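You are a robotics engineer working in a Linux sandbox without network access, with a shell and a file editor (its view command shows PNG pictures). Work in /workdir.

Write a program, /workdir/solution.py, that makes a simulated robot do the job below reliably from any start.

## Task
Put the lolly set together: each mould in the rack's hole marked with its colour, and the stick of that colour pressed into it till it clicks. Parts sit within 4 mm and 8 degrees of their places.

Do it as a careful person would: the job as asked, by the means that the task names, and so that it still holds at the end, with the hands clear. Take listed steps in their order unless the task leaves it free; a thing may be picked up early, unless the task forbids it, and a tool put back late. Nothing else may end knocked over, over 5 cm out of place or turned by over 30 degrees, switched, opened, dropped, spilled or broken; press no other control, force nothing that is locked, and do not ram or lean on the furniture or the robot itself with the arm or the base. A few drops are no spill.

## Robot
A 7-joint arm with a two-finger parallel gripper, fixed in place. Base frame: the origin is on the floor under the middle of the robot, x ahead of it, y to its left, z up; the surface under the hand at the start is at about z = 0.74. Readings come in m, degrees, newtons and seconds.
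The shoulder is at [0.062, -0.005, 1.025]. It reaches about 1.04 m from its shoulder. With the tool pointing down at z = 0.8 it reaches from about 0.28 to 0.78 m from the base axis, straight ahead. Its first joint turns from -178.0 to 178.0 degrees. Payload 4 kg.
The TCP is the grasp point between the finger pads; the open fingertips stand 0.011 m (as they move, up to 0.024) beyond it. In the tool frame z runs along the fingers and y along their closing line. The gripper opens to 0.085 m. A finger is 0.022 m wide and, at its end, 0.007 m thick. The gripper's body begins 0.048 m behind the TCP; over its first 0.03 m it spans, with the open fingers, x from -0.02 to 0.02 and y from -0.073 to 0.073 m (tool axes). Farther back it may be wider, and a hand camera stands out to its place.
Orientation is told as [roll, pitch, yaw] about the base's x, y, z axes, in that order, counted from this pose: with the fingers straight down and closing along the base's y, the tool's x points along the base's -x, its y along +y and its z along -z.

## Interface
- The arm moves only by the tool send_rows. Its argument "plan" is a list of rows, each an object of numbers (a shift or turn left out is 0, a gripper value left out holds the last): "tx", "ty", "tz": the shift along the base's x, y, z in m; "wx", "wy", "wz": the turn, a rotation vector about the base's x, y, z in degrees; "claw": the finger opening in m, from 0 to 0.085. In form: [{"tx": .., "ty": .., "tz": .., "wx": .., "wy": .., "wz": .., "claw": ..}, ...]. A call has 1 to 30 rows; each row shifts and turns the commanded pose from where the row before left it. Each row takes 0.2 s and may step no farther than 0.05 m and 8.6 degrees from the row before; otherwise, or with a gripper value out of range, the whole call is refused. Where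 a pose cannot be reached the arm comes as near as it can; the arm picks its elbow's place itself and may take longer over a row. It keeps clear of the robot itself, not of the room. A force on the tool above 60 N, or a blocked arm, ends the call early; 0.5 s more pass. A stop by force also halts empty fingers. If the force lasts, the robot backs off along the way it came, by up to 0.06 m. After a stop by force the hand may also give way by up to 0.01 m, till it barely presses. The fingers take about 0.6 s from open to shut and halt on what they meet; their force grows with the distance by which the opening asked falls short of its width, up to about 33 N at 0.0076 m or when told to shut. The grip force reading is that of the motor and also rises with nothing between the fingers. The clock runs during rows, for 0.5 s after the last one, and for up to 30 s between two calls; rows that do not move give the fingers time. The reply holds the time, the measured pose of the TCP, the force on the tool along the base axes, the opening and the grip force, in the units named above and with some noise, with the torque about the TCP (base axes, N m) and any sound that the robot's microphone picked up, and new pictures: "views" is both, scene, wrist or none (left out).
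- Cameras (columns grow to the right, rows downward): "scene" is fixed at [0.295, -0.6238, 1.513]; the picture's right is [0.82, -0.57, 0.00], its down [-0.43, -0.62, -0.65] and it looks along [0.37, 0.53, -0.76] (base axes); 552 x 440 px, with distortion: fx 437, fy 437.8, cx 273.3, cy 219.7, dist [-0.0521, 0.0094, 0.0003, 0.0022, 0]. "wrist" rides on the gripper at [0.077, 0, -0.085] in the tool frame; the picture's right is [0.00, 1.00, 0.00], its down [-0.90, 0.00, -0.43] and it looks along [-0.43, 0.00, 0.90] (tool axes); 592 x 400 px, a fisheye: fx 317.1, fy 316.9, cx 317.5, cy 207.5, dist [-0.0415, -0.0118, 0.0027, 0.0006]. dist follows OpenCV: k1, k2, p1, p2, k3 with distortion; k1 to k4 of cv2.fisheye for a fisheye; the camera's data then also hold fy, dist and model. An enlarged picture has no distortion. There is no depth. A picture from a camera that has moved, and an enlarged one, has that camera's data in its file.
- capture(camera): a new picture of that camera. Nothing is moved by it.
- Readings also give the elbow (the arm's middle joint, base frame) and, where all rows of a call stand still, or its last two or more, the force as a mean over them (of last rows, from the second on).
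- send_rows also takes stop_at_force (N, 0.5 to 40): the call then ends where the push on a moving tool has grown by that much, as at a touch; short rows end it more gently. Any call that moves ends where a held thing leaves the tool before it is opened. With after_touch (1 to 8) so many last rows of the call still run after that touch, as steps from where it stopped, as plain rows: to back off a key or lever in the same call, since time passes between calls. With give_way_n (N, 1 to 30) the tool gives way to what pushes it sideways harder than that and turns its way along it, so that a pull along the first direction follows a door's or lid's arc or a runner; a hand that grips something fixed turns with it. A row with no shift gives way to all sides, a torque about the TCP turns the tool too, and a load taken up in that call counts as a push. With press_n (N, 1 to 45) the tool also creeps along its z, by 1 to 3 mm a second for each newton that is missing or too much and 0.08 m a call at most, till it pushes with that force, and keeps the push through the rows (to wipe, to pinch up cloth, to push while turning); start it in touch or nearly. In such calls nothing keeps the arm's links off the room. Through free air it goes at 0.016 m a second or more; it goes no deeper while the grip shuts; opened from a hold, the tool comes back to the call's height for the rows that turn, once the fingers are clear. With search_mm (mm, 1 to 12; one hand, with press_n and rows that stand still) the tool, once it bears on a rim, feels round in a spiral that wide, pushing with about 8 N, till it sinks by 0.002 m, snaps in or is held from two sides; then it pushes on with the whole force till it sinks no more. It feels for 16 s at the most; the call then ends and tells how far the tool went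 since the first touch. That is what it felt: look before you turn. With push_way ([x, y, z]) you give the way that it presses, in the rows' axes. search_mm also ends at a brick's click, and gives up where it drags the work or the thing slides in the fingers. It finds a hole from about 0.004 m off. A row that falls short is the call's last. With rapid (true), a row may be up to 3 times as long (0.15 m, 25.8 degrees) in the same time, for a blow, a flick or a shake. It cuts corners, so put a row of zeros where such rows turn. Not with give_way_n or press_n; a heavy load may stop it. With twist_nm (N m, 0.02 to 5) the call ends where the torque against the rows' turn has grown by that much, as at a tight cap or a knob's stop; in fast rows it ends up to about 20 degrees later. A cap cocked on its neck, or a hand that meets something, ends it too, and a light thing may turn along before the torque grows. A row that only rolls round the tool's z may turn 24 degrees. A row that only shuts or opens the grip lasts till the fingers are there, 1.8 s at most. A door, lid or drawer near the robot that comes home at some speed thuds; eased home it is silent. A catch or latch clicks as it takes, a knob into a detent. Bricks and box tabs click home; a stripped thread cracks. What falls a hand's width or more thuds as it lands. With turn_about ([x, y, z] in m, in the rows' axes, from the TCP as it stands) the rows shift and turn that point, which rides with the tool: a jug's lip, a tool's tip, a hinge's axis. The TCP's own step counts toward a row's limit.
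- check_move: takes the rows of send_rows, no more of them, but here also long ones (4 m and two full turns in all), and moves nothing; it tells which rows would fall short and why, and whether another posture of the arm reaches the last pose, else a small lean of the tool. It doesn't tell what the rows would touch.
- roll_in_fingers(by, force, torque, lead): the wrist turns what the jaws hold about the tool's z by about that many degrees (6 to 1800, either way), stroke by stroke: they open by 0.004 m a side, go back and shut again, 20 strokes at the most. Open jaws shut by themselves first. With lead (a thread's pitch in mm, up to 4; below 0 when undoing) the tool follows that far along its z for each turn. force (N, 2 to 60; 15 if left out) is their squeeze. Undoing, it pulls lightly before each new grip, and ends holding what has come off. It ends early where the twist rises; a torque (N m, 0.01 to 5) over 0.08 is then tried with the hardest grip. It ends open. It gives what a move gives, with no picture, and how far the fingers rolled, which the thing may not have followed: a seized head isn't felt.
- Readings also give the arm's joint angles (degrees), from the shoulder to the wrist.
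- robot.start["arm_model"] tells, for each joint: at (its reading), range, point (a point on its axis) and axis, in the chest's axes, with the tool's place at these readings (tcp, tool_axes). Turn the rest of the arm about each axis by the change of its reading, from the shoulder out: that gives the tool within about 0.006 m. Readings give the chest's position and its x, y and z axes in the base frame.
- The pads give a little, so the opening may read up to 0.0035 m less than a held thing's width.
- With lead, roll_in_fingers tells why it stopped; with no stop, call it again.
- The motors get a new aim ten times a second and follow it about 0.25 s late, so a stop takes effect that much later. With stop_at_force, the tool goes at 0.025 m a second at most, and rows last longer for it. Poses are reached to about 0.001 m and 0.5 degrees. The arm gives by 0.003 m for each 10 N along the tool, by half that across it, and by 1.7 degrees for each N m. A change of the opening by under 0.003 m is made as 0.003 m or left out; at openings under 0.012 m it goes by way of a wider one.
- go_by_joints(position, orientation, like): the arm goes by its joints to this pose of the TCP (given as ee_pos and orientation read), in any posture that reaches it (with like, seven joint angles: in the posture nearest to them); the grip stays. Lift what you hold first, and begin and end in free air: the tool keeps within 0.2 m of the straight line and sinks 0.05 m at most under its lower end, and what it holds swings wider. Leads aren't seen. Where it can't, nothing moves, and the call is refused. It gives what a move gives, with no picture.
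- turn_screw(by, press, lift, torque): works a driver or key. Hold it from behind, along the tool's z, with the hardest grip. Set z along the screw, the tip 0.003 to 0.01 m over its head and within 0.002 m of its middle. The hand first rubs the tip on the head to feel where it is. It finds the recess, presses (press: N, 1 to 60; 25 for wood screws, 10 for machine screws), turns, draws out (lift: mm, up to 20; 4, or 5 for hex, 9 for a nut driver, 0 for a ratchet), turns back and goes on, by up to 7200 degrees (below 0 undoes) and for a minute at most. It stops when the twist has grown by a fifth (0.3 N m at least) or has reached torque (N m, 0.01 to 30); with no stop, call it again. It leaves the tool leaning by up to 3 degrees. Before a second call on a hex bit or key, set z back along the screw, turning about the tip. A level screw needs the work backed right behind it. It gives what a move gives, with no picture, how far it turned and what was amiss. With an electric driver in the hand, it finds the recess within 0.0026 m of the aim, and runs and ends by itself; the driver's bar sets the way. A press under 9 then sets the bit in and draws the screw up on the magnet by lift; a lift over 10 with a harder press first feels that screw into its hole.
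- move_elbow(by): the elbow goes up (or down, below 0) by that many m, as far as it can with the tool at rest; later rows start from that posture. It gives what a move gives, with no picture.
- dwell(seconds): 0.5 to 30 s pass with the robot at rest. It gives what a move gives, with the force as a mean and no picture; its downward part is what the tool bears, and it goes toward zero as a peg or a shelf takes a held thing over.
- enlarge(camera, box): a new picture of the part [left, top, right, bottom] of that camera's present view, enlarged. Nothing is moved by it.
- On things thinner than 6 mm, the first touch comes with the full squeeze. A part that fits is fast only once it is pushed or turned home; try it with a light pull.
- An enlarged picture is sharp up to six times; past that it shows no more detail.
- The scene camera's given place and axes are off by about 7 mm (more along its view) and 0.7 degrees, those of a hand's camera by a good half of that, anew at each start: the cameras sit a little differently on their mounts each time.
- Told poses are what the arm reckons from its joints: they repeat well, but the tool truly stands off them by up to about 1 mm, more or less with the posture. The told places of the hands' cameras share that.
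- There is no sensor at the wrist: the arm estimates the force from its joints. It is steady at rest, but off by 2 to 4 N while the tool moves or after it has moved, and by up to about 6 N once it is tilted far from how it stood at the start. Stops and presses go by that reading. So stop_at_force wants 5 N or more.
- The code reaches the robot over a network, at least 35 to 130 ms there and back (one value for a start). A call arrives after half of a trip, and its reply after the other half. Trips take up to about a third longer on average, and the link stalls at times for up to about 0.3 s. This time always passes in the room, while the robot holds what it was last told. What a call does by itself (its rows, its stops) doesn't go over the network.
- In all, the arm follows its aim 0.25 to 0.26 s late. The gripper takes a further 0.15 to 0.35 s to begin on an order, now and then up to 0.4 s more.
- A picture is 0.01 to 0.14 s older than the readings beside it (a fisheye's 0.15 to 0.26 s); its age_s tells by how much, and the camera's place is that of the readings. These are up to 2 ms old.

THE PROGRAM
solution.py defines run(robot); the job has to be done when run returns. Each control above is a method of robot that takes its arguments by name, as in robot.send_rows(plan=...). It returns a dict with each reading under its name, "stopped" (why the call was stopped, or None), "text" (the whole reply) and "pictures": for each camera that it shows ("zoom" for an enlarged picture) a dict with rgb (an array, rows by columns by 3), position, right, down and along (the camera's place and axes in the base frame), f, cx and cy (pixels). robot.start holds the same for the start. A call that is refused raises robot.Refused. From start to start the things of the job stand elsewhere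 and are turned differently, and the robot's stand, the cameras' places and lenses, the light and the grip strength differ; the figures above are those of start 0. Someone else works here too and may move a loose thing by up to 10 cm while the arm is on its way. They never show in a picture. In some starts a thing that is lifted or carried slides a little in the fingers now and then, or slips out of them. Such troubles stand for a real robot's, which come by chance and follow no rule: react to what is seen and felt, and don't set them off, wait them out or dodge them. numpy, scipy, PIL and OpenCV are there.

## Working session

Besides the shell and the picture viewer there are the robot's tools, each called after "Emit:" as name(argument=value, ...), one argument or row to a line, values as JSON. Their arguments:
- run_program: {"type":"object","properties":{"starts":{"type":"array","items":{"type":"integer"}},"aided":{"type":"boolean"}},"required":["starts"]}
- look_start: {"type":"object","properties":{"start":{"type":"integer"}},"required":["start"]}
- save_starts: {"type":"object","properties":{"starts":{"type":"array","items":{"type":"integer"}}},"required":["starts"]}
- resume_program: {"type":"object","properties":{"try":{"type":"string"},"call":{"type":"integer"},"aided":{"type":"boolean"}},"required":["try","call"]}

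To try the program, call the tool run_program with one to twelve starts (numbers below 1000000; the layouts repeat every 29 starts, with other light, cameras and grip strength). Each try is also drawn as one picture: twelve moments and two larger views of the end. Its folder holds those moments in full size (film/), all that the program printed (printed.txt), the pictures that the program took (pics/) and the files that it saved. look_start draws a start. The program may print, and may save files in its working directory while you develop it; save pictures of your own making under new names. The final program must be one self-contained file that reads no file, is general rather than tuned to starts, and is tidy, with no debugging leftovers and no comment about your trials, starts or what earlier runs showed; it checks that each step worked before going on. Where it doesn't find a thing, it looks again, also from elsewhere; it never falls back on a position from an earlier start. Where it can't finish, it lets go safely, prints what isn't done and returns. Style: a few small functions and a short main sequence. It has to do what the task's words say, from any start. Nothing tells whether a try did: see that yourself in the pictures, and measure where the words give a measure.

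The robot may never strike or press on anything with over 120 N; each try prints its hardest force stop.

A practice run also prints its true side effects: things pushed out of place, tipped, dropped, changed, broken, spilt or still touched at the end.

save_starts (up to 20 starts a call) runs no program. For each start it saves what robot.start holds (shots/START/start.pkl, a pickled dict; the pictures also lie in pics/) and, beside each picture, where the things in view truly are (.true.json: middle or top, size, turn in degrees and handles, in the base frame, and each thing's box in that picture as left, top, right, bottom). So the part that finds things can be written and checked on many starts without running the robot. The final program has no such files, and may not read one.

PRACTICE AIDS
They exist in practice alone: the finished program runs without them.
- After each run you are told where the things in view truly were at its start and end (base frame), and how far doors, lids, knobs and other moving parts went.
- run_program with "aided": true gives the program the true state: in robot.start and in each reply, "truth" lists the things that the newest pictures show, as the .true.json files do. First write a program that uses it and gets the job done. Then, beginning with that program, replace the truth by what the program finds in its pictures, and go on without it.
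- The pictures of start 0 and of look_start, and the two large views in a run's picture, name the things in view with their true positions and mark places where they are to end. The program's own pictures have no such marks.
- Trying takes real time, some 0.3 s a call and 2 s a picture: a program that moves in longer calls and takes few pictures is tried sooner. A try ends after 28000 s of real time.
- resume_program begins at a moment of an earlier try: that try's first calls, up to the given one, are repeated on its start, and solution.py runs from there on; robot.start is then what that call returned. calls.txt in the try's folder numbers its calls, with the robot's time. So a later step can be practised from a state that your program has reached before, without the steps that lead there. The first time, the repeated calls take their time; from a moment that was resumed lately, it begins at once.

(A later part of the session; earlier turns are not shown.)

View /workdir/dev/m0.png

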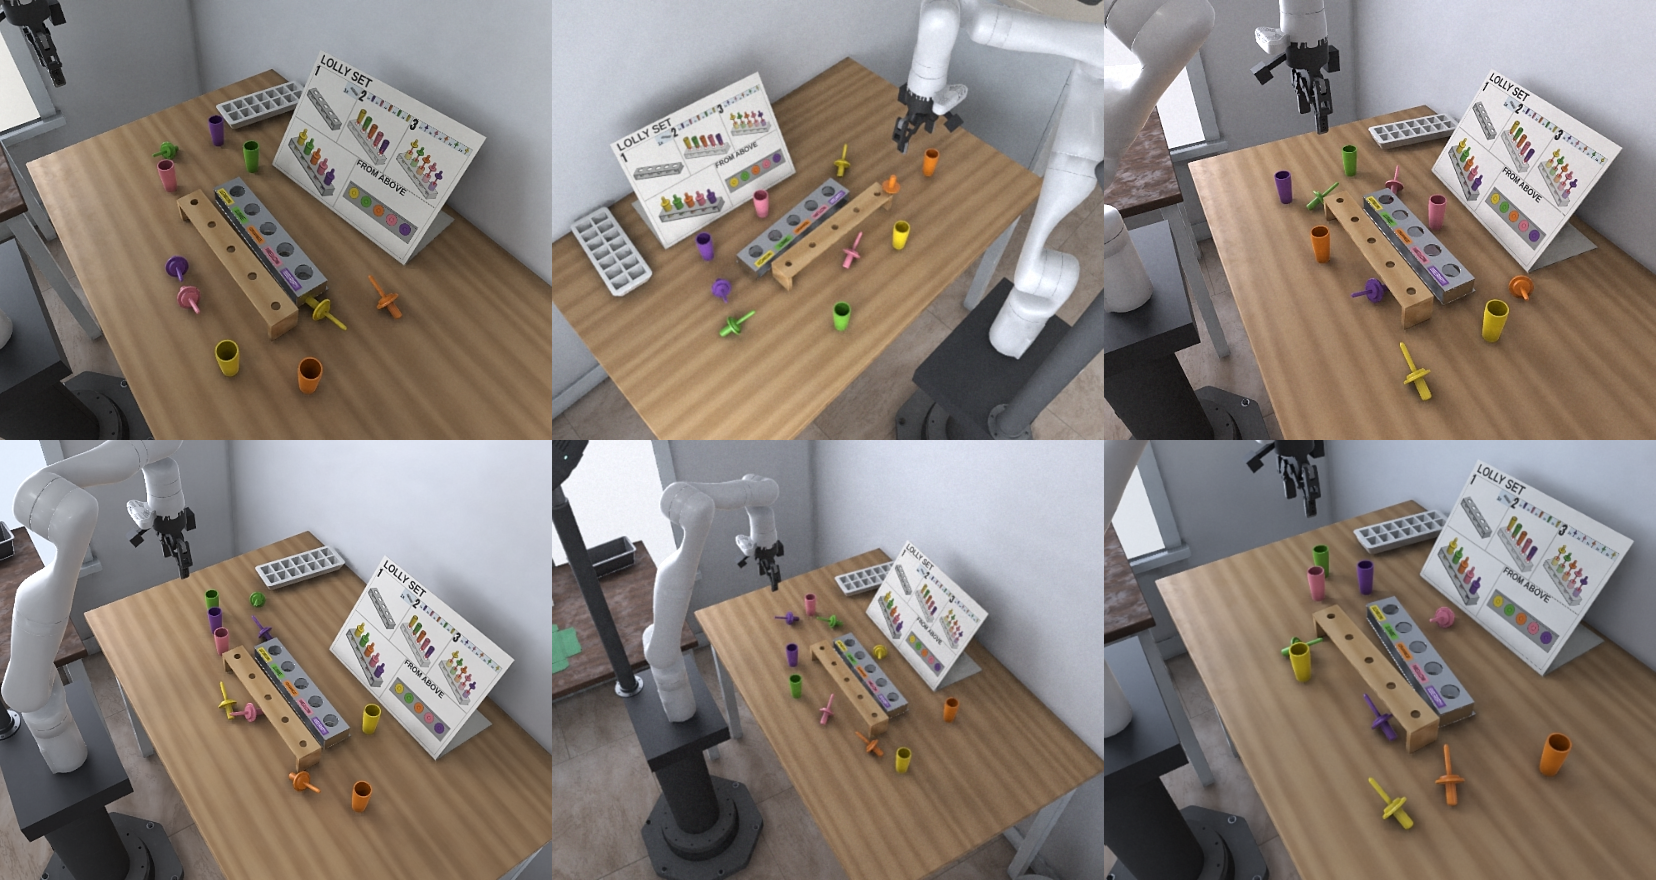

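View /workdir/dev/m6.png

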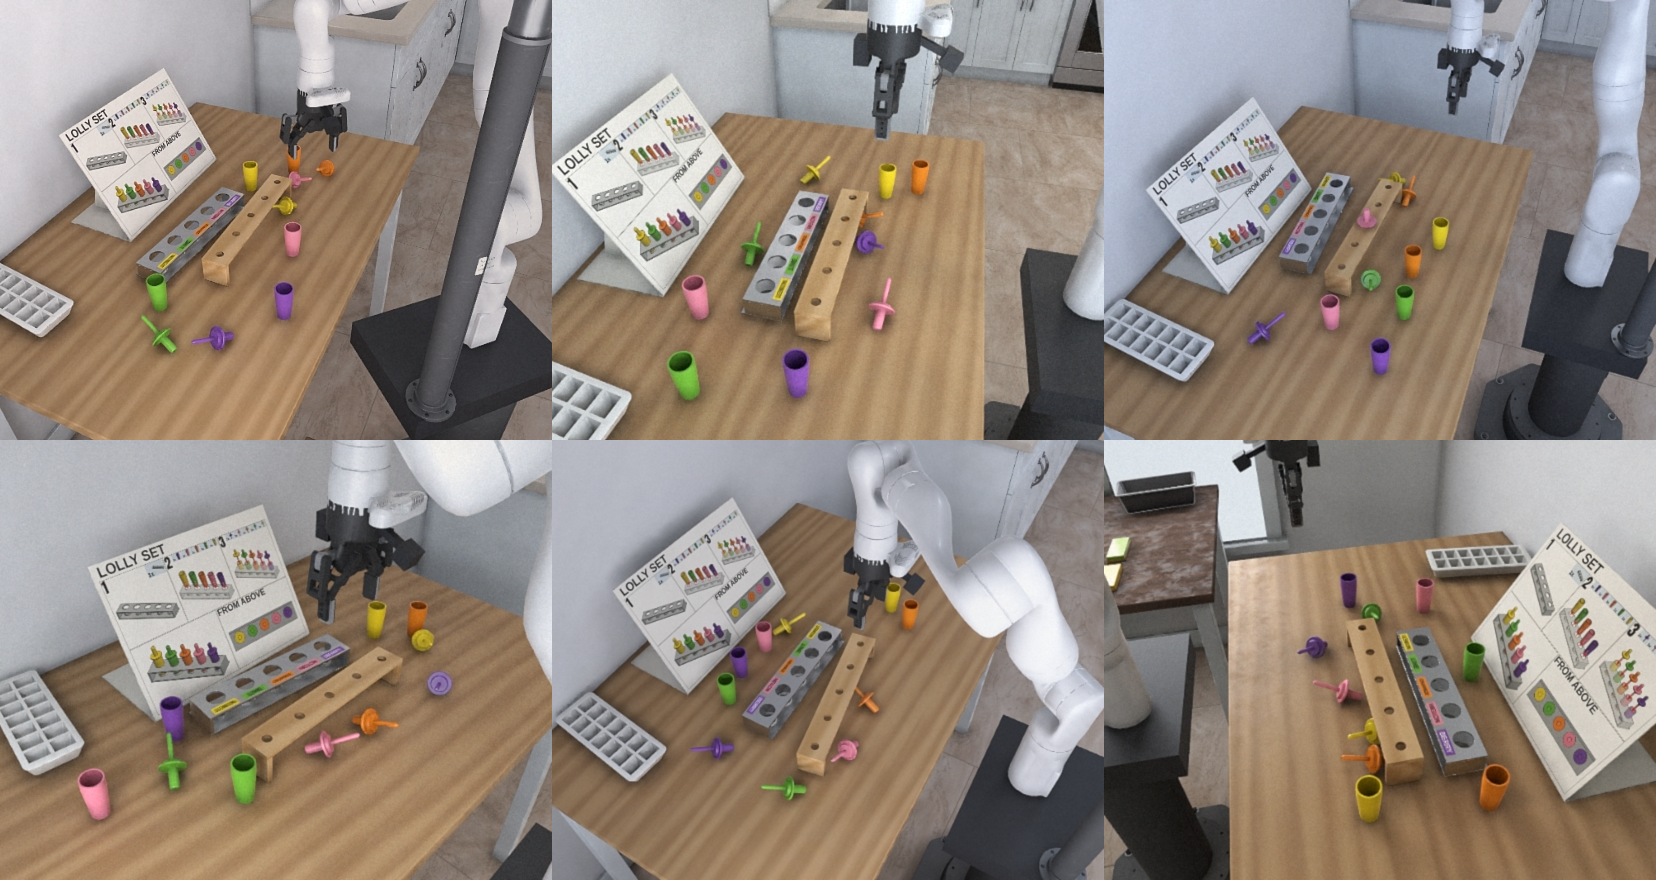

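View /workdir/dev/m12.png

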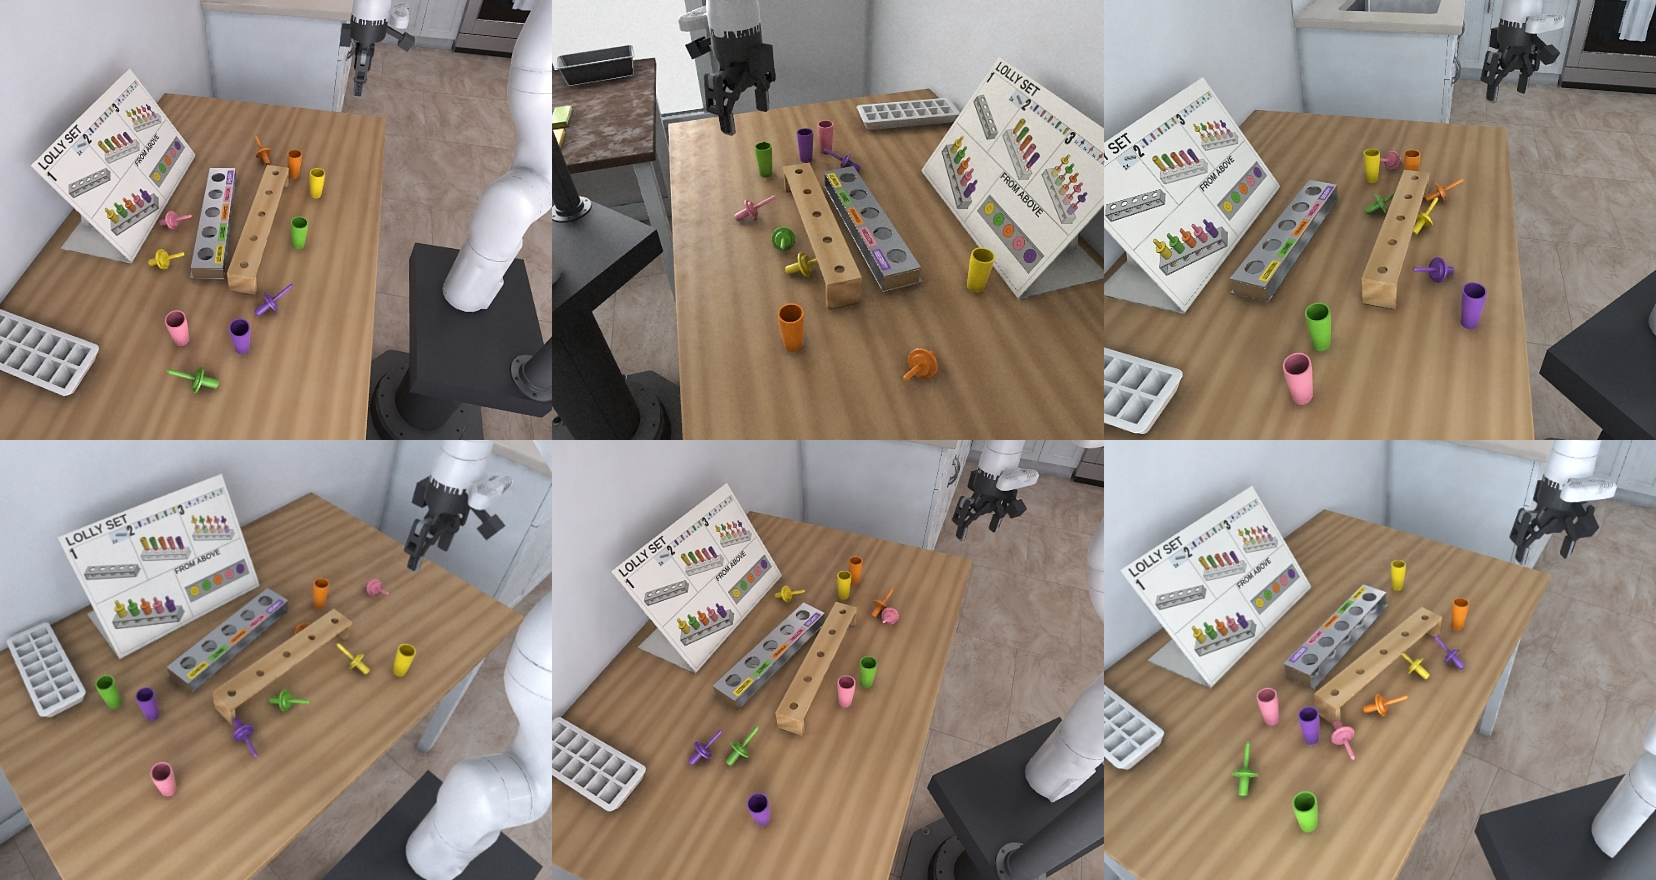

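Emit:
save_starts(
  starts=[20,21,22,23,24,25,26,27,28,29,30,31,32,33,34,35,36,37,38,39],
)

```text
shots/20: start.pkl, pics/000_scene.true.json, pics/000_wrist.true.json
shots/21: start.pkl, pics/000_scene.true.json, pics/000_wrist.true.json
shots/22: start.pkl, pics/000_scene.true.json, pics/000_wrist.true.json
shots/23: start.pkl, pics/000_scene.true.json, pics/000_wrist.true.json
shots/24: start.pkl, pics/000_scene.true.json, pics/000_wrist.true.json
shots/25: start.pkl, pics/000_scene.true.json, pics/000_wrist.true.json
shots/26: start.pkl, pics/000_scene.true.json, pics/000_wrist.true.json
shots/27: start.pkl, pics/000_scene.true.json, pics/000_wrist.true.json
shots/28: start.pkl, pics/000_scene.true.json, pics/000_wrist.true.json
shots/29: start.pkl, pics/000_scene.true.json, pics/000_wrist.true.json
shots/30: start.pkl, pics/000_scene.true.json, pics/000_wrist.true.json
shots/31: start.pkl, pics/000_scene.true.json, pics/000_wrist.true.json
shots/32: start.pkl, pics/000_scene.true.json, pics/000_wrist.true.json
shots/33: start.pkl, pics/000_scene.true.json, pics/000_wrist.true.json
shots/34: start.pkl, pics/000_scene.true.json, pics/000_wrist.true.json
shots/35: start.pkl, pics/000_scene.true.json, pics/000_wrist.true.json
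shots/36: start.pkl, pics/000_scene.true.json, pics/000_wrist.true.json
shots/37: start.pkl, pics/000_scene.true.json, pics/000_wrist.true.json
shots/38: start.pkl, pics/000_scene.true.json, pics/000_wrist.true.json
shots/39: start.pkl, pics/000_scene.true.json, pics/000_wrist.true.json
```

```bash
cd /workdir; cat > dev/truth.py <<'E'
import json,pickle
def truth(s):
    T={}
    for c in ['scene','wrist']:
        for t in json.load(open(f'/workdir/shots/{s}/pics/000_{c}.true.json'))['things']: T.setdefault(t['name'],t)
    return T
def start(s): return pickle.load(open(f'/workdir/shots/{s}/start.pkl','rb'))
E
python3 -c "
import sys; sys.path.insert(0,'dev')
from truth import *
for s in list(range(20,31)):
    d=start(s)
    print('START',s,d['ee_pos'],d['joint angles'],d['chest position'],d['pictures']['scene']['position'],d['pictures']['scene']['f'], d['pictures']['wrist']['f'],d['pictures']['wrist']['cx'],d['pictures']['wrist']['cy'])
    print('   ','; '.join(f\"{n.replace('lolly ','')} {t['centre']} {t['yaw']:.0f} {t['tilt']}\" for n,t in truth(s).items()))
"
python3 -c "
import cv2,numpy as np
ims=[cv2.imread(f'shots/{s}/pics/000_scene.png') for s in range(18,30)]
cv2.imwrite(f'dev/m18.png',np.vstack([np.hstack(ims[:3]),np.hstack(ims[3:6])]))
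cv2.imwrite(f'dev/m24.png',np.vstack([np.hstack(ims[6:9]),np.hstack(ims[9:])]))
"
```

```text
START 20 [0.447, 0.1069, 1.0993] [-29.7, 25.0, -69.9, 81.4, 23.4, 89.6, 141.5] [-0.0001, 0.0001, 1.0247] [ 0.0485 -0.5926  1.4439] 466.6 317.1 317.5 207.5
    rack [0.695, -0.17, 0.762] -66 0; yellow mould [0.407, -0.201, 0.779] -139 0; green mould [0.521, 0.253, 0.779] -92 0; orange mould [0.489, -0.402, 0.779] -29 0; pink mould [0.546, 0.124, 0.779] -154 0; purple mould [0.598, 0.194, 0.779] 73 0; yellow stick [0.5, -0.142, 0.767] 44 115; green stick [0.695, 0.126, 0.767] 124 115; orange stick [0.536, -0.053, 0.801] -93 0; pink stick [0.475, 0.1, 0.767] -59 115; purple stick [0.453, 0.045, 0.767] 62 115; stick drainer [0.534, -0.135, 0.772] -90 0
START 21 [0.5074, 0.0825, 1.0474] [-15.3, 25.3, -40.0, 80.0, 16.1, 80.5, 155.3] [0.0, 0.0001, 1.0248] [-0.0441 -0.5297  1.4502] 508.9 317.1 317.5 207.5
    rack [0.637, -0.089, 0.762] -92 0; yellow mould [0.551, -0.421, 0.779] -40 0; green mould [0.689, 0.249, 0.779] -160 0; orange mould [0.73, -0.184, 0.779] 107 0; pink mould [0.71, 0.158, 0.779] -171 0; purple mould [0.398, 0.012, 0.779] 34 0; yellow stick [0.42, -0.19, 0.767] 150 115; green stick [0.534, 0.312, 0.767] 153 115; orange stick [0.684, -0.408, 0.767] 2 115; pink stick [0.479, -0.063, 0.767] 49 115; purple stick [0.479, 0.186, 0.767] -4 115; stick drainer [0.518, -0.155, 0.772] -88 0
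START 22 [0.4515, 0.0866, 1.0527] [-33.6, 27.4, -70.8, 88.8, 26.1, 82.4, 141.4] [0.0001, -0.0001, 1.0246] [ 0.34   -0.5557  1.5963] 411.5 317.1 317.5 207.5
    rack [0.684, 0.08, 0.762] -95 0; yellow mould [0.591, -0.157, 0.779] -87 0; green mould [0.605, 0.391, 0.779] -42 0; orange mould [0.523, -0.191, 0.779] 70 0; pink mould [0.44, 0.316, 0.779] 54 0; purple mould [0.529, 0.334, 0.779] 12 0; yellow stick [0.495, 0.003, 0.767] 21 115; green stick [0.675, 0.331, 0.767] -33 115; orange stick [0.643, -0.346, 0.767] -56 115; pink stick [0.453, 0.157, 0.767] 18 115; purple stick [0.445, 0.223, 0.766] -108 115; stick drainer [0.534, 0.087, 0.772] -77 0
START 23 [0.4949, -0.2229, 1.0222] [-4.5, 28.3, 37.4, 78.4, -17.0, 79.1, -138.2] [0.0, 0.0002, 1.0249] [0.4099 0.3733 1.5947] 482.7 317.1 317.5 207.5
    rack [0.662, -0.191, 0.762] -92 0; yellow mould [0.772, -0.352, 0.779] -25 0; green mould [0.474, 0.063, 0.779] -109 0; orange mould [0.587, -0.464, 0.779] 121 0; pink mould [0.428, 0.163, 0.779] 153 0; purple mould [0.575, 0.197, 0.779] 39 0; yellow stick [0.752, -0.095, 0.767] 100 115; green stick [0.643, 0.07, 0.767] -93 115; orange stick [0.485, -0.063, 0.767] 172 115; pink stick [0.735, -0.22, 0.767] -137 115; purple stick [0.428, -0.168, 0.767] 148 115; stick drainer [0.549, -0.166, 0.772] -85 0
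START 24 [0.4159, 0.1959, 1.0728] [-0.2, 17.2, -39.4, 85.3, 11.0, 81.4, 140.5] [-0.0001, 0.0, 1.0247] [ 0.1234 -0.669   1.407 ] 461.1 317.1 317.5 207.5
    rack [0.725, -0.009, 0.762] 76 0; yellow mould [0.685, -0.405, 0.779] 157 0; green mould [0.442, 0.155, 0.779] 134 0; orange mould [0.717, -0.281, 0.779] -13 0; pink mould [0.694, 0.238, 0.779] -175 0; purple mould [0.582, 0.23, 0.779] 69 0; yellow stick [0.615, -0.014, 0.767] 48 115; green stick [0.545, 0.332, 0.767] -129 115; orange stick [0.582, -0.309, 0.767] -61 115; pink stick [0.45, -0.126, 0.767] -82 115; purple stick [0.421, -0.202, 0.767] -159 115; stick drainer [0.534, -0.035, 0.772] -90 0
START 25 [0.3256, -0.3247, 1.0944] [-48.7, 14.6, 3.0, 80.6, -0.8, 84.9, -128.3] [-0.0001, 0.0001, 1.0248] [-0.2783 -0.8282  1.4018] 450.9 317.1 317.5 207.5
    rack [0.376, -0.542, 0.762] -126 0; yellow mould [0.082, -0.651, 0.779] -176 0; green mould [0.537, -0.237, 0.779] 26 0; orange mould [0.279, -0.787, 0.779] 108 0; pink mould [0.496, -0.111, 0.779] -148 0; purple mould [0.657, -0.339, 0.779] 79 0; yellow stick [0.529, -0.455, 0.767] 145 115; green stick [0.267, -0.411, 0.767] 153 115; orange stick [0.082, -0.513, 0.767] 92 115; pink stick [0.181, -0.461, 0.767] 81 115; purple stick [0.378, -0.688, 0.767] -128 115; stick drainer [0.317, -0.438, 0.772] -135 0
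START 26 [0.1205, 0.4506, 1.034] [80.4, 20.8, -2.5, 83.0, 0.9, 76.2, 97.1] [-0.0002, -0.0, 1.0246] [ 0.6466 -0.5686  1.7815] 560.6 317.1 317.5 207.5
    rack [0.594, 0.464, 0.762] 109 0; yellow mould [0.782, 0.324, 0.779] -135 0; green mould [0.327, 0.298, 0.779] 96 0; orange mould [0.69, 0.24, 0.779] -77 0; pink mould [0.44, 0.286, 0.779] 57 0; purple mould [0.239, 0.337, 0.779] -33 0; yellow stick [0.781, 0.143, 0.767] 175 115; green stick [0.539, 0.247, 0.767] 40 115; orange stick [0.601, 0.145, 0.767] -21 115; pink stick [0.613, 0.031, 0.767] -107 115; purple stick [0.333, 0.407, 0.767] 5 115
START 27 [0.3576, -0.2888, 1.0258] [-41.3, 15.7, 4.0, 91.7, -1.2, 72.6, -134.5] [0.0, 0.0, 1.0248] [0.2412 0.5409 1.5696] 524.7 317.1 317.5 207.5
    rack [0.607, -0.019, 0.762] -102 0; yellow mould [0.737, -0.267, 0.779] -147 0; green mould [0.637, 0.225, 0.779] -131 0; orange mould [0.656, -0.423, 0.779] 124 0; pink mould [0.72, -0.054, 0.779] 81 0; purple mould [0.347, 0.174, 0.779] 110 0; yellow stick [0.46, -0.094, 0.767] 14 115; green stick [0.594, 0.328, 0.767] -116 115; orange stick [0.455, -0.01, 0.767] 21 115; pink stick [0.472, -0.245, 0.767] -101 115; purple stick [0.466, 0.104, 0.767] -31 115; stick drainer [0.506, 0.003, 0.772] -102 0
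START 28 [0.4273, 0.1704, 1.0667] [-7.4, 18.1, -44.2, 86.4, 12.7, 80.6, 142.5] [-0.0, 0.0001, 1.0249] [ 0.312  -0.6782  1.4798] 477.4 317.1 317.5 207.5
    rack [0.638, -0.085, 0.762] -90 0; yellow mould [0.738, -0.32, 0.779] -59 0; green mould [0.453, 0.177, 0.779] 75 0; orange mould [0.532, -0.349, 0.779] 135 0; pink mould [0.574, 0.219, 0.779] 8 0; purple mould [0.637, 0.311, 0.779] 153 0; yellow stick [0.591, -0.337, 0.767] -137 115; green stick [0.436, 0.08, 0.767] 156 115; orange stick [0.413, -0.266, 0.767] 43 115; pink stick [0.722, -0.039, 0.766] 156 115; purple stick [0.746, -0.208, 0.767] 24 115; stick drainer [0.501, -0.081, 0.772] -95 0
START 29 [0.4261, -0.2979, 1.001] [-30.6, 24.2, 13.0, 84.3, -5.6, 72.0, -135.8] [0.0, 0.0001, 1.0248] [ 0.4438 -0.7424  1.4405] 440.6 317.1 317.5 207.5
    rack [0.63, -0.12, 0.762] -92 0; yellow mould [0.414, -0.32, 0.779] -123 0; green mould [0.731, 0.094, 0.779] -59 0; orange mould [0.509, -0.423, 0.779] 30 0; pink mould [0.529, 0.152, 0.779] -110 0; purple mould [0.712, 0.234, 0.779] 4 0; yellow stick [0.615, -0.341, 0.765] 99 96; green stick [0.567, 0.254, 0.767] -39 115; orange stick [0.73, -0.378, 0.767] -30 115; pink stick [0.417, -0.17, 0.767] 155 115; purple stick [0.43, -0.091, 0.767] 145 115; stick drainer [0.534, -0.135, 0.772] -90 0
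START 30 [0.2559, 0.3818, 1.0931] [65.2, 15.9, 3.5, 79.0, -1.0, 85.2, 118.2] [-0.0001, -0.0, 1.0249] [ 0.2446 -0.4287  1.6436] 459.5 317.1 317.5 207.5
    rack [0.632, 0.148, 0.762] -87 0; yellow mould [0.412, -0.014, 0.779] -105 0; green mould [0.357, 0.255, 0.779] 133 0; orange mould [0.517, -0.264, 0.779] -137 0; pink mould [0.734, 0.171, 0.779] 130 0; purple mould [0.727, 0.36, 0.779] -12 0; yellow stick [0.702, -0.105, 0.767] 71 115; green stick [0.518, 0.431, 0.767] 20 115; orange stick [0.521, -0.097, 0.8] -145 7; pink stick [0.472, 0.095, 0.767] 177 115; purple stick [0.609, 0.404, 0.767] -70 115
```

View /workdir/dev/m18.png

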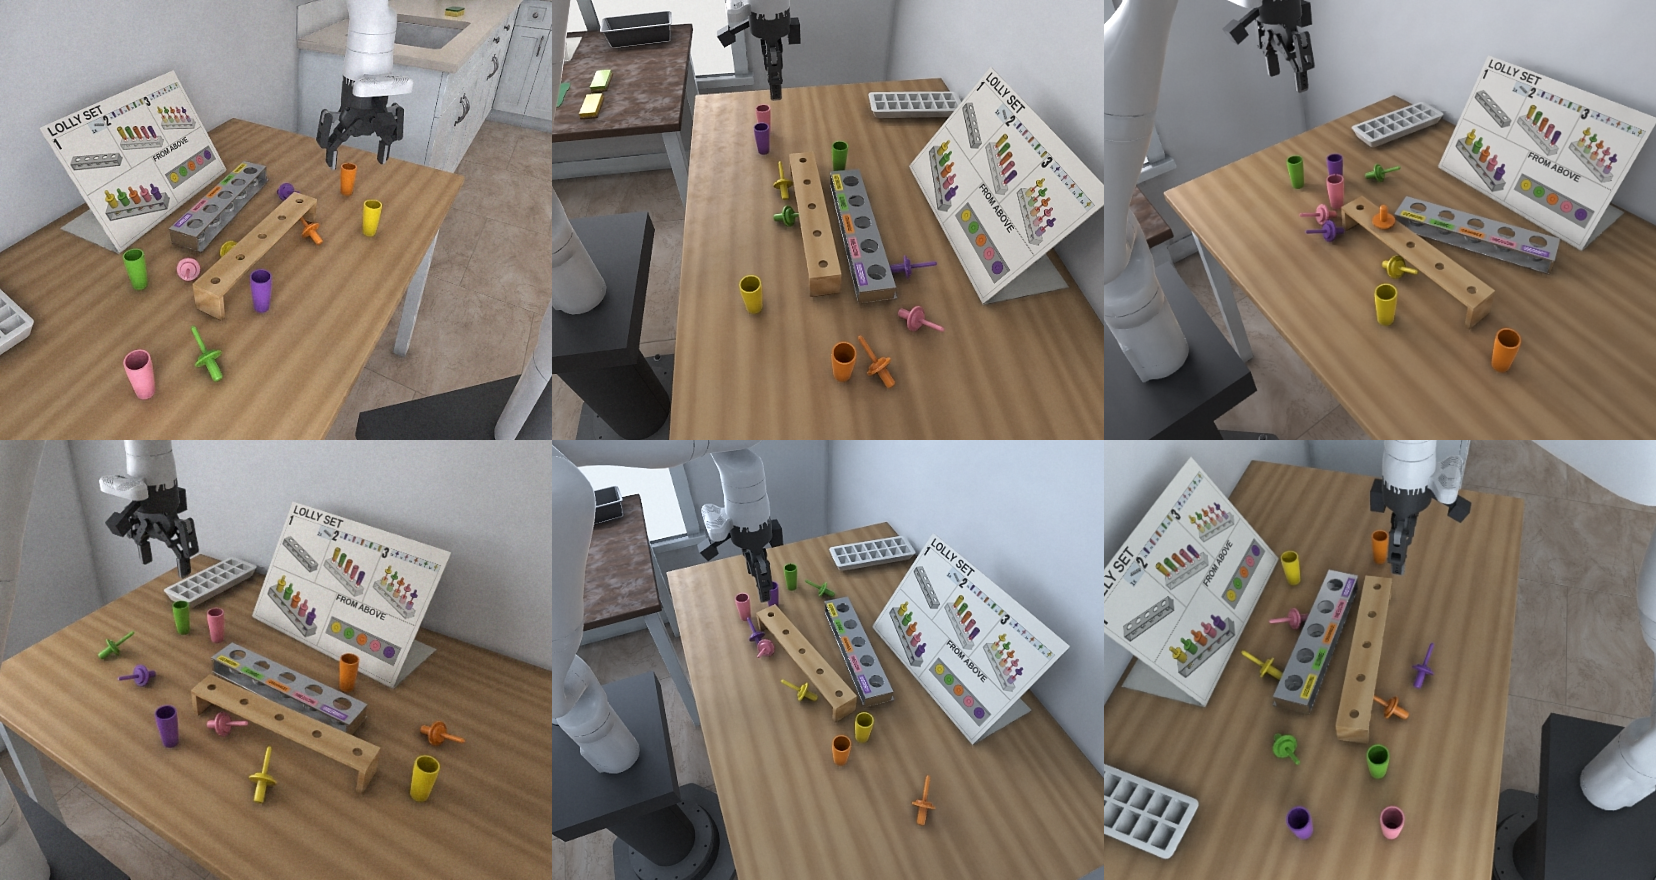

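View /workdir/dev/m24.png

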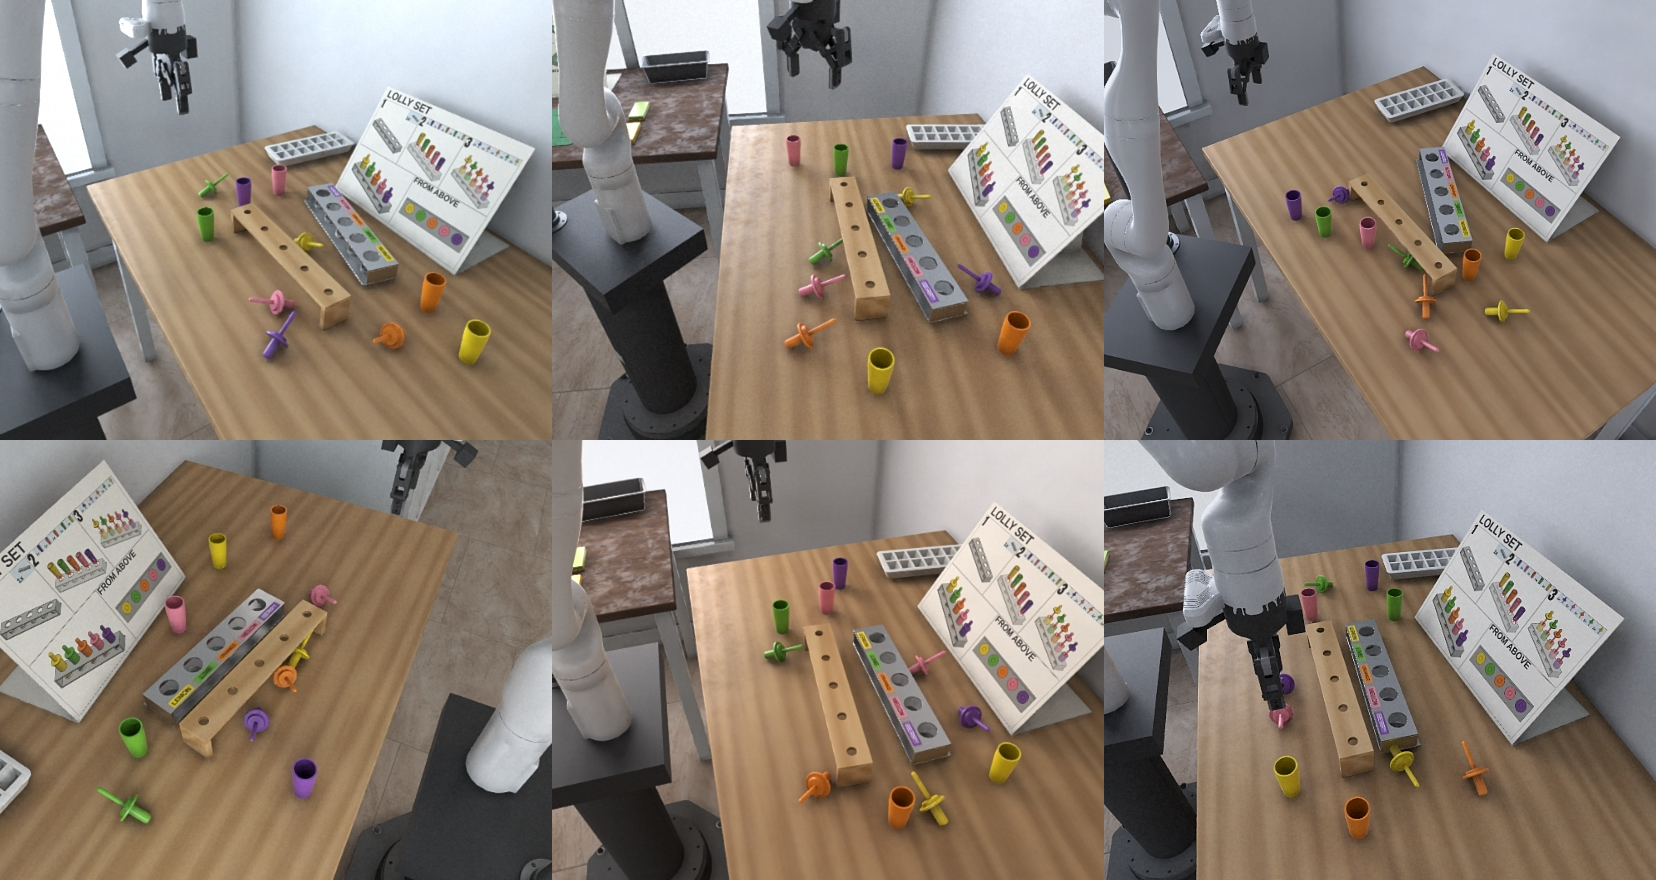

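```bash
cd /workdir; cat > dev/explore_lib.py <<'E'
import numpy as np, pickle
from scipy.spatial.transform import Rotation as Rot
R0=np.diag([-1.,1,-1])
def pose(r): return np.array(r['ee_pos']), Rot.from_euler('xyz',r['orientation'],degrees=True).as_matrix()@R0
def ori(roll,pitch,yaw): return Rot.from_euler('xyz',[roll,pitch,yaw],degrees=True).as_matrix()@R0
class A:
    def __init__(s,robot): s.robot=robot; s.r=robot.start; s.n=0
    def rows(s,p,R,step=0.04,ang=8):
        p0,Ra=pose(s.r); d=np.array(p)-p0; w=np.degrees(Rot.from_matrix(R@Ra.T).as_rotvec())
        n=int(max(1,np.ceil(np.linalg.norm(d)/step),np.ceil(np.linalg.norm(w)/ang)))
        return [dict(zip(['tx','ty','tz','wx','wy','wz'],map(float,np.r_[d,w]/n))) for _ in range(n)]
    def move(s,p,R,step=0.04,ang=8,**kw):
        rows=s.rows(p,R,step,ang)
        for i in range(0,len(rows),30):
            s.r=s.robot.send_rows(plan=rows[i:i+30],**kw)
        print('move',np.round(p,4),'->',s.r['ee_pos'],s.r['orientation'],s.r['stopped'],s.r['wrist_force'],s.r['gripper_width'],s.r['joint angles'],s.r['time_s'])
        return s.r
    def claw(s,w):
        s.r=s.robot.send_rows(plan=[{'claw':w}]); print('claw',w,s.r['gripper_width'],s.r['gripper_force'],s.r['wrist_force'],s.r['time_s']); return s.r
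    def save(s,r,name):
        pickle.dump(r,open(f'{name}.pkl','wb'))
    def cap(s,cam,name):
        r=s.robot.capture(camera=cam); s.save(r,name); return r
    def zoom(s,cam,box,name):
        r=s.robot.enlarge(camera=cam,box=[int(b) for b in box]); s.save(r,name); return r
def proj(c,P):
    import cv2
    d=np.array(P)-c['position']; q=np.array([d@c['right'],d@c['down'],d@c['along']])
    K=np.array([[c['f'],0,c['cx']],[0,c.get('fy',c['f']),c['cy']],[0,0,1]])
    if c.get('model')=='fisheye': return cv2.fisheye.projectPoints(q.reshape(1,1,3),np.zeros(3),np.zeros(3),K,np.array(c['dist']))[0].ravel()
    return cv2.projectPoints(q.reshape(1,1,3),np.zeros(3),np.zeros(3),K,np.array(c.get('dist',np.zeros(5))))[0].ravel()
def box(uv,h): return [uv[0]-h,uv[1]-h*0.75,uv[0]+h,uv[1]+h*0.75]
E
cat dev/explore_lib.py > solution.py; cat >> solution.py <<'E'
def run(robot):
    a=A(robot); S=robot.start['pictures']['scene']
    print(robot.start['truth'])
    r=a.zoom('scene',box(proj(S,[0.615,-0.341,0.765]),40),'z0'); print(r['text'], {k:(v.shape if k=='rgb' else v) for k,v in r['pictures']['zoom'].items()})
    a.zoom('scene',box(proj(S,[0.73,-0.378,0.765]),40),'z1')
    a.zoom('scene',box(proj(S,[0.78,-0.15,0.86]),130),'z2')
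    a.zoom('scene',box(proj(S,[0.6,-0.22,0.78]),60),'z3')
    a.move([0.42,-0.05,0.98],ori(0,0,0))
    a.move([0.42,-0.35,0.92],ori(0,0,0))
    for k,y in enumerate([0,-35,55]):
        a.move([0.5,-0.3,0.92],ori(0,0,y))
        a.zoom('scene',box(proj(S,[0.5,-0.3,1.03]),140),f'g{k}')
    a.move([0.72,-0.378,0.86],ori(0,0,0))
    r=a.cap('wrist','w0'); c=r['pictures']['wrist']
    r=a.zoom('wrist',box(proj(c,[0.73,-0.378,0.765]),90),'w0z'); print(r['text'], {k:(v.shape if k=='rgb' else v) for k,v in r['pictures']['zoom'].items()})
    a.move([0.66,-0.12,0.92],ori(0,0,0))
    r=a.cap('wrist','w1'); c=r['pictures']['wrist']
    a.zoom('wrist',box(proj(c,[0.63,-0.12,0.784]),120),'w1z')
    print(robot.check_move(plan=[{'tx':0.5}]))
E
```

```text
(no output)
```

Emit:
run_program(
  starts=[0],
  aided=true,
)

```text
start 0: the program crashed; ended at 14 s after 15 calls; force stops 0; side effects: none; picture: runs/004_start0/film.png
truly, at the start (base frame, m): lolly rack middle [0.63, -0.12, 0.762], turned -92.0 degrees; yellow lolly mould middle [0.414, -0.32, 0.779], turned -123.0 degrees; green lolly mould middle [0.731, 0.094, 0.779], turned -59.0 degrees; orange lolly mould middle [0.509, -0.423, 0.779], turned 30.0 degrees; pink lolly mould middle [0.529, 0.152, 0.779], turned -110.0 degrees; purple lolly mould middle [0.712, 0.234, 0.779], turned 4.0 degrees; yellow lolly stick middle [0.615, -0.341, 0.765], turned 99.0 degrees; green lolly stick middle [0.567, 0.254, 0.767], turned -39.0 degrees; orange lolly stick middle [0.73, -0.378, 0.767], turned -30.0 degrees; pink lolly stick middle [0.417, -0.17, 0.767], turned 155.0 degrees; purple lolly stick middle [0.43, -0.091, 0.767], turned 145.0 degrees
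truly, at the end (base frame, m): lolly rack middle [0.63, -0.12, 0.762], turned -92.0 degrees; yellow lolly mould middle [0.414, -0.32, 0.779], turned -123.0 degrees; orange lolly mould middle [0.509, -0.423, 0.779], turned 30.0 degrees; pink lolly mould middle [0.529, 0.152, 0.779], turned -110.0 degrees; purple lolly mould middle [0.712, 0.234, 0.779], turned 4.0 degrees; yellow lolly stick middle [0.615, -0.341, 0.765], turned 99.0 degrees; green lolly stick middle [0.567, 0.254, 0.767], turned -39.0 degrees; orange lolly stick middle [0.73, -0.378, 0.767], turned -30.0 degrees; pink lolly stick middle [0.417, -0.17, 0.767], turned 155.0 degrees; purple lolly stick middle [0.43, -0.091, 0.767], turned 145.0 degrees; stick drainer middle [0.534, -0.135, 0.772], turned -90.0 degrees; leaflet middle [0.901, -0.12, 0.873], turned -83.0 degrees
0.716, 0.818]}, {'name': 'orange lolly stick', 'centre': [0.73, -0.378, 0.767], 'size': [0.047, 0.047, 0.098], 'yaw': -30.0, 'tilt': 115, 'foot_top_z': [0.717, 0.817]}, {'name': 'pink lolly stick', 'centre': [0.417, -0.17, 0.767], 'size': [0.047, 0.047, 0.098], 'yaw': 155.0, 'tilt': 115, 'foot_top_z': [0.716, 0.818]}, {'name': 'purple lolly stick', 'centre': [0.43, -0.091, 0.767], 'size': [0.047, 0.047, 0.098], 'yaw': 145.0, 'tilt': 115, 'foot_top_z': [0.716, 0.818]}]
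6.87 times; it has an f, cx and cy of its own {'position': array([ 0.295 , -0.6238,  1.513 ]), 'right': array([ 0.8198, -0.5727,  0.    ]), 'down': array([-0.4347, -0.6222, -0.6511]), 'along': array([ 0.3729,  0.5338, -0.759 ]), 'f': 3001.7, 'cx': -80.5, 'cy': -393.0, 'age_s': 0.036, 'rgb': (443, 552, 3)}
move [ 0.42 -0.05  0.98] -> [0.4204, -0.05, 0.9798] [0.2, 0.0, -0.1] None [0.5, 0.5, 1.1] 0.0851 [-41.4, 16.2, -41.7, 105.1, 11.8, 63.1, 175.4] 3.0
move [ 0.42 -0.35  0.92] -> [0.4202, -0.349, 0.9208] [0.1, 0.0, -0.1] None [0.0, -0.5, -0.5] 0.0851 [-80.9, 65.6, -91.5, 84.4, 65.7, 93.7, 175.3] 6.0
move [ 0.5  -0.3   0.92] -> [0.4989, -0.3009, 0.9194] [-0.2, 0.0, 0.2] None [1.0, 0.3, -0.2] 0.0851 [-68.1, 65.9, -88.7, 77.9, 66.3, 93.8, 170.0] 8.1
move [ 0.5  -0.3   0.92] -> [0.4998, -0.3003, 0.9194] [0.0, 0.0, -35.2] None [0.7, -1.6, 0.7] 0.0851 [-67.9, 62.8, -83.7, 77.6, 62.1, 90.1, 136.6] 9.9
move [ 0.5  -0.3   0.92] -> [0.5002, -0.2995, 0.9197] [0.0, 0.1, 12.0] None [-0.2, -1.2, 1.1] 0.0851 [-63.1, 83.3, -116.6, 77.8, 88.8, 117.5, 175.4] 12.5
move [ 0.72  -0.378  0.86 ] -> [0.5091, -0.3013, 0.9169] [-0.4, -0.1, 10.9] None [-0.7, -1.1, 1.2] 0.0851 [-62.0, 83.8, -116.8, 76.6, 90.5, 117.4, 175.1] 13.4
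Traceback (most recent call last):
  File "solution.py", line 47, in run
    r=a.zoom('wrist',box(proj(c,[0.73,-0.378,0.765]),90),'w0z'); print(r['text'], {k:(v.shape if k=='rgb' else v) for k,v in r['pictures']['zoom'].items()})
  File "solution.py", line 25, in zoom
    r=s.robot.enlarge(camera=cam,box=[int(b) for b in box]); s.save(r,name); return r
Refused: 401 is not a number from 0 to 400
```

```bash
cd /workdir; ls runs/004_start0 runs/004_start0/*/; cat runs/004_start0/calls.txt | cut -c1-200; python3 -c "
import cv2,numpy as np,glob
f=sorted(glob.glob('runs/004_start0/pics/*zoom*.png')); print(f)
ims=[cv2.resize(cv2.imread(x),(552,440)) for x in f]
cv2.imwrite('dev/a.png',np.vstack([np.hstack(ims[:2]),np.hstack(ims[2:4])]))
cv2.imwrite('dev/b.png',np.hstack(ims[4:7]))
"
```

```text
runs/004_start0:
calls.txt
film
film.png
g0.pkl
g1.pkl
g2.pkl
pics
printed.txt
solution.py
w0.pkl
z0.pkl
z1.pkl
z2.pkl
z3.pkl

runs/004_start0/film/:
00_0s.png
01_0s.png
02_6s.png
03_6s.png
04_6s.png
05_6s.png
06_12s.png
07_12s.png
08_12s.png
09_12s.png
10_14s.png
11_14s.png

runs/004_start0/pics/:
000_scene.json
000_scene.png
000_wrist.json
000_wrist.png
001_zoom.json
001_zoom.png
002_zoom.json
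002_zoom.png
003_zoom.json
003_zoom.png
004_zoom.json
004_zoom.png
009_zoom.json
009_zoom.png
011_zoom.json
011_zoom.png
014_zoom.json
014_zoom.png
016_wrist.json
016_wrist.png
1 0.1 s enlarge
2 0.2 s enlarge
3 0.3 s enlarge
4 0.4 s enlarge
5 3.0 s send_rows
6 6.0 s send_rows
7 8.1 s send_rows
8 8.2 s enlarge
9 9.9 s send_rows
10 10.0 s enlarge
11 12.5 s send_rows
12 12.6 s enlarge
13 13.4 s send_rows
14 13.5 s capture
['runs/004_start0/pics/001_zoom.png', 'runs/004_start0/pics/002_zoom.png', 'runs/004_start0/pics/003_zoom.png', 'runs/004_start0/pics/004_zoom.png', 'runs/004_start0/pics/009_zoom.png', 'runs/004_start0/pics/011_zoom.png', 'runs/004_start0/pics/014_zoom.png']
```

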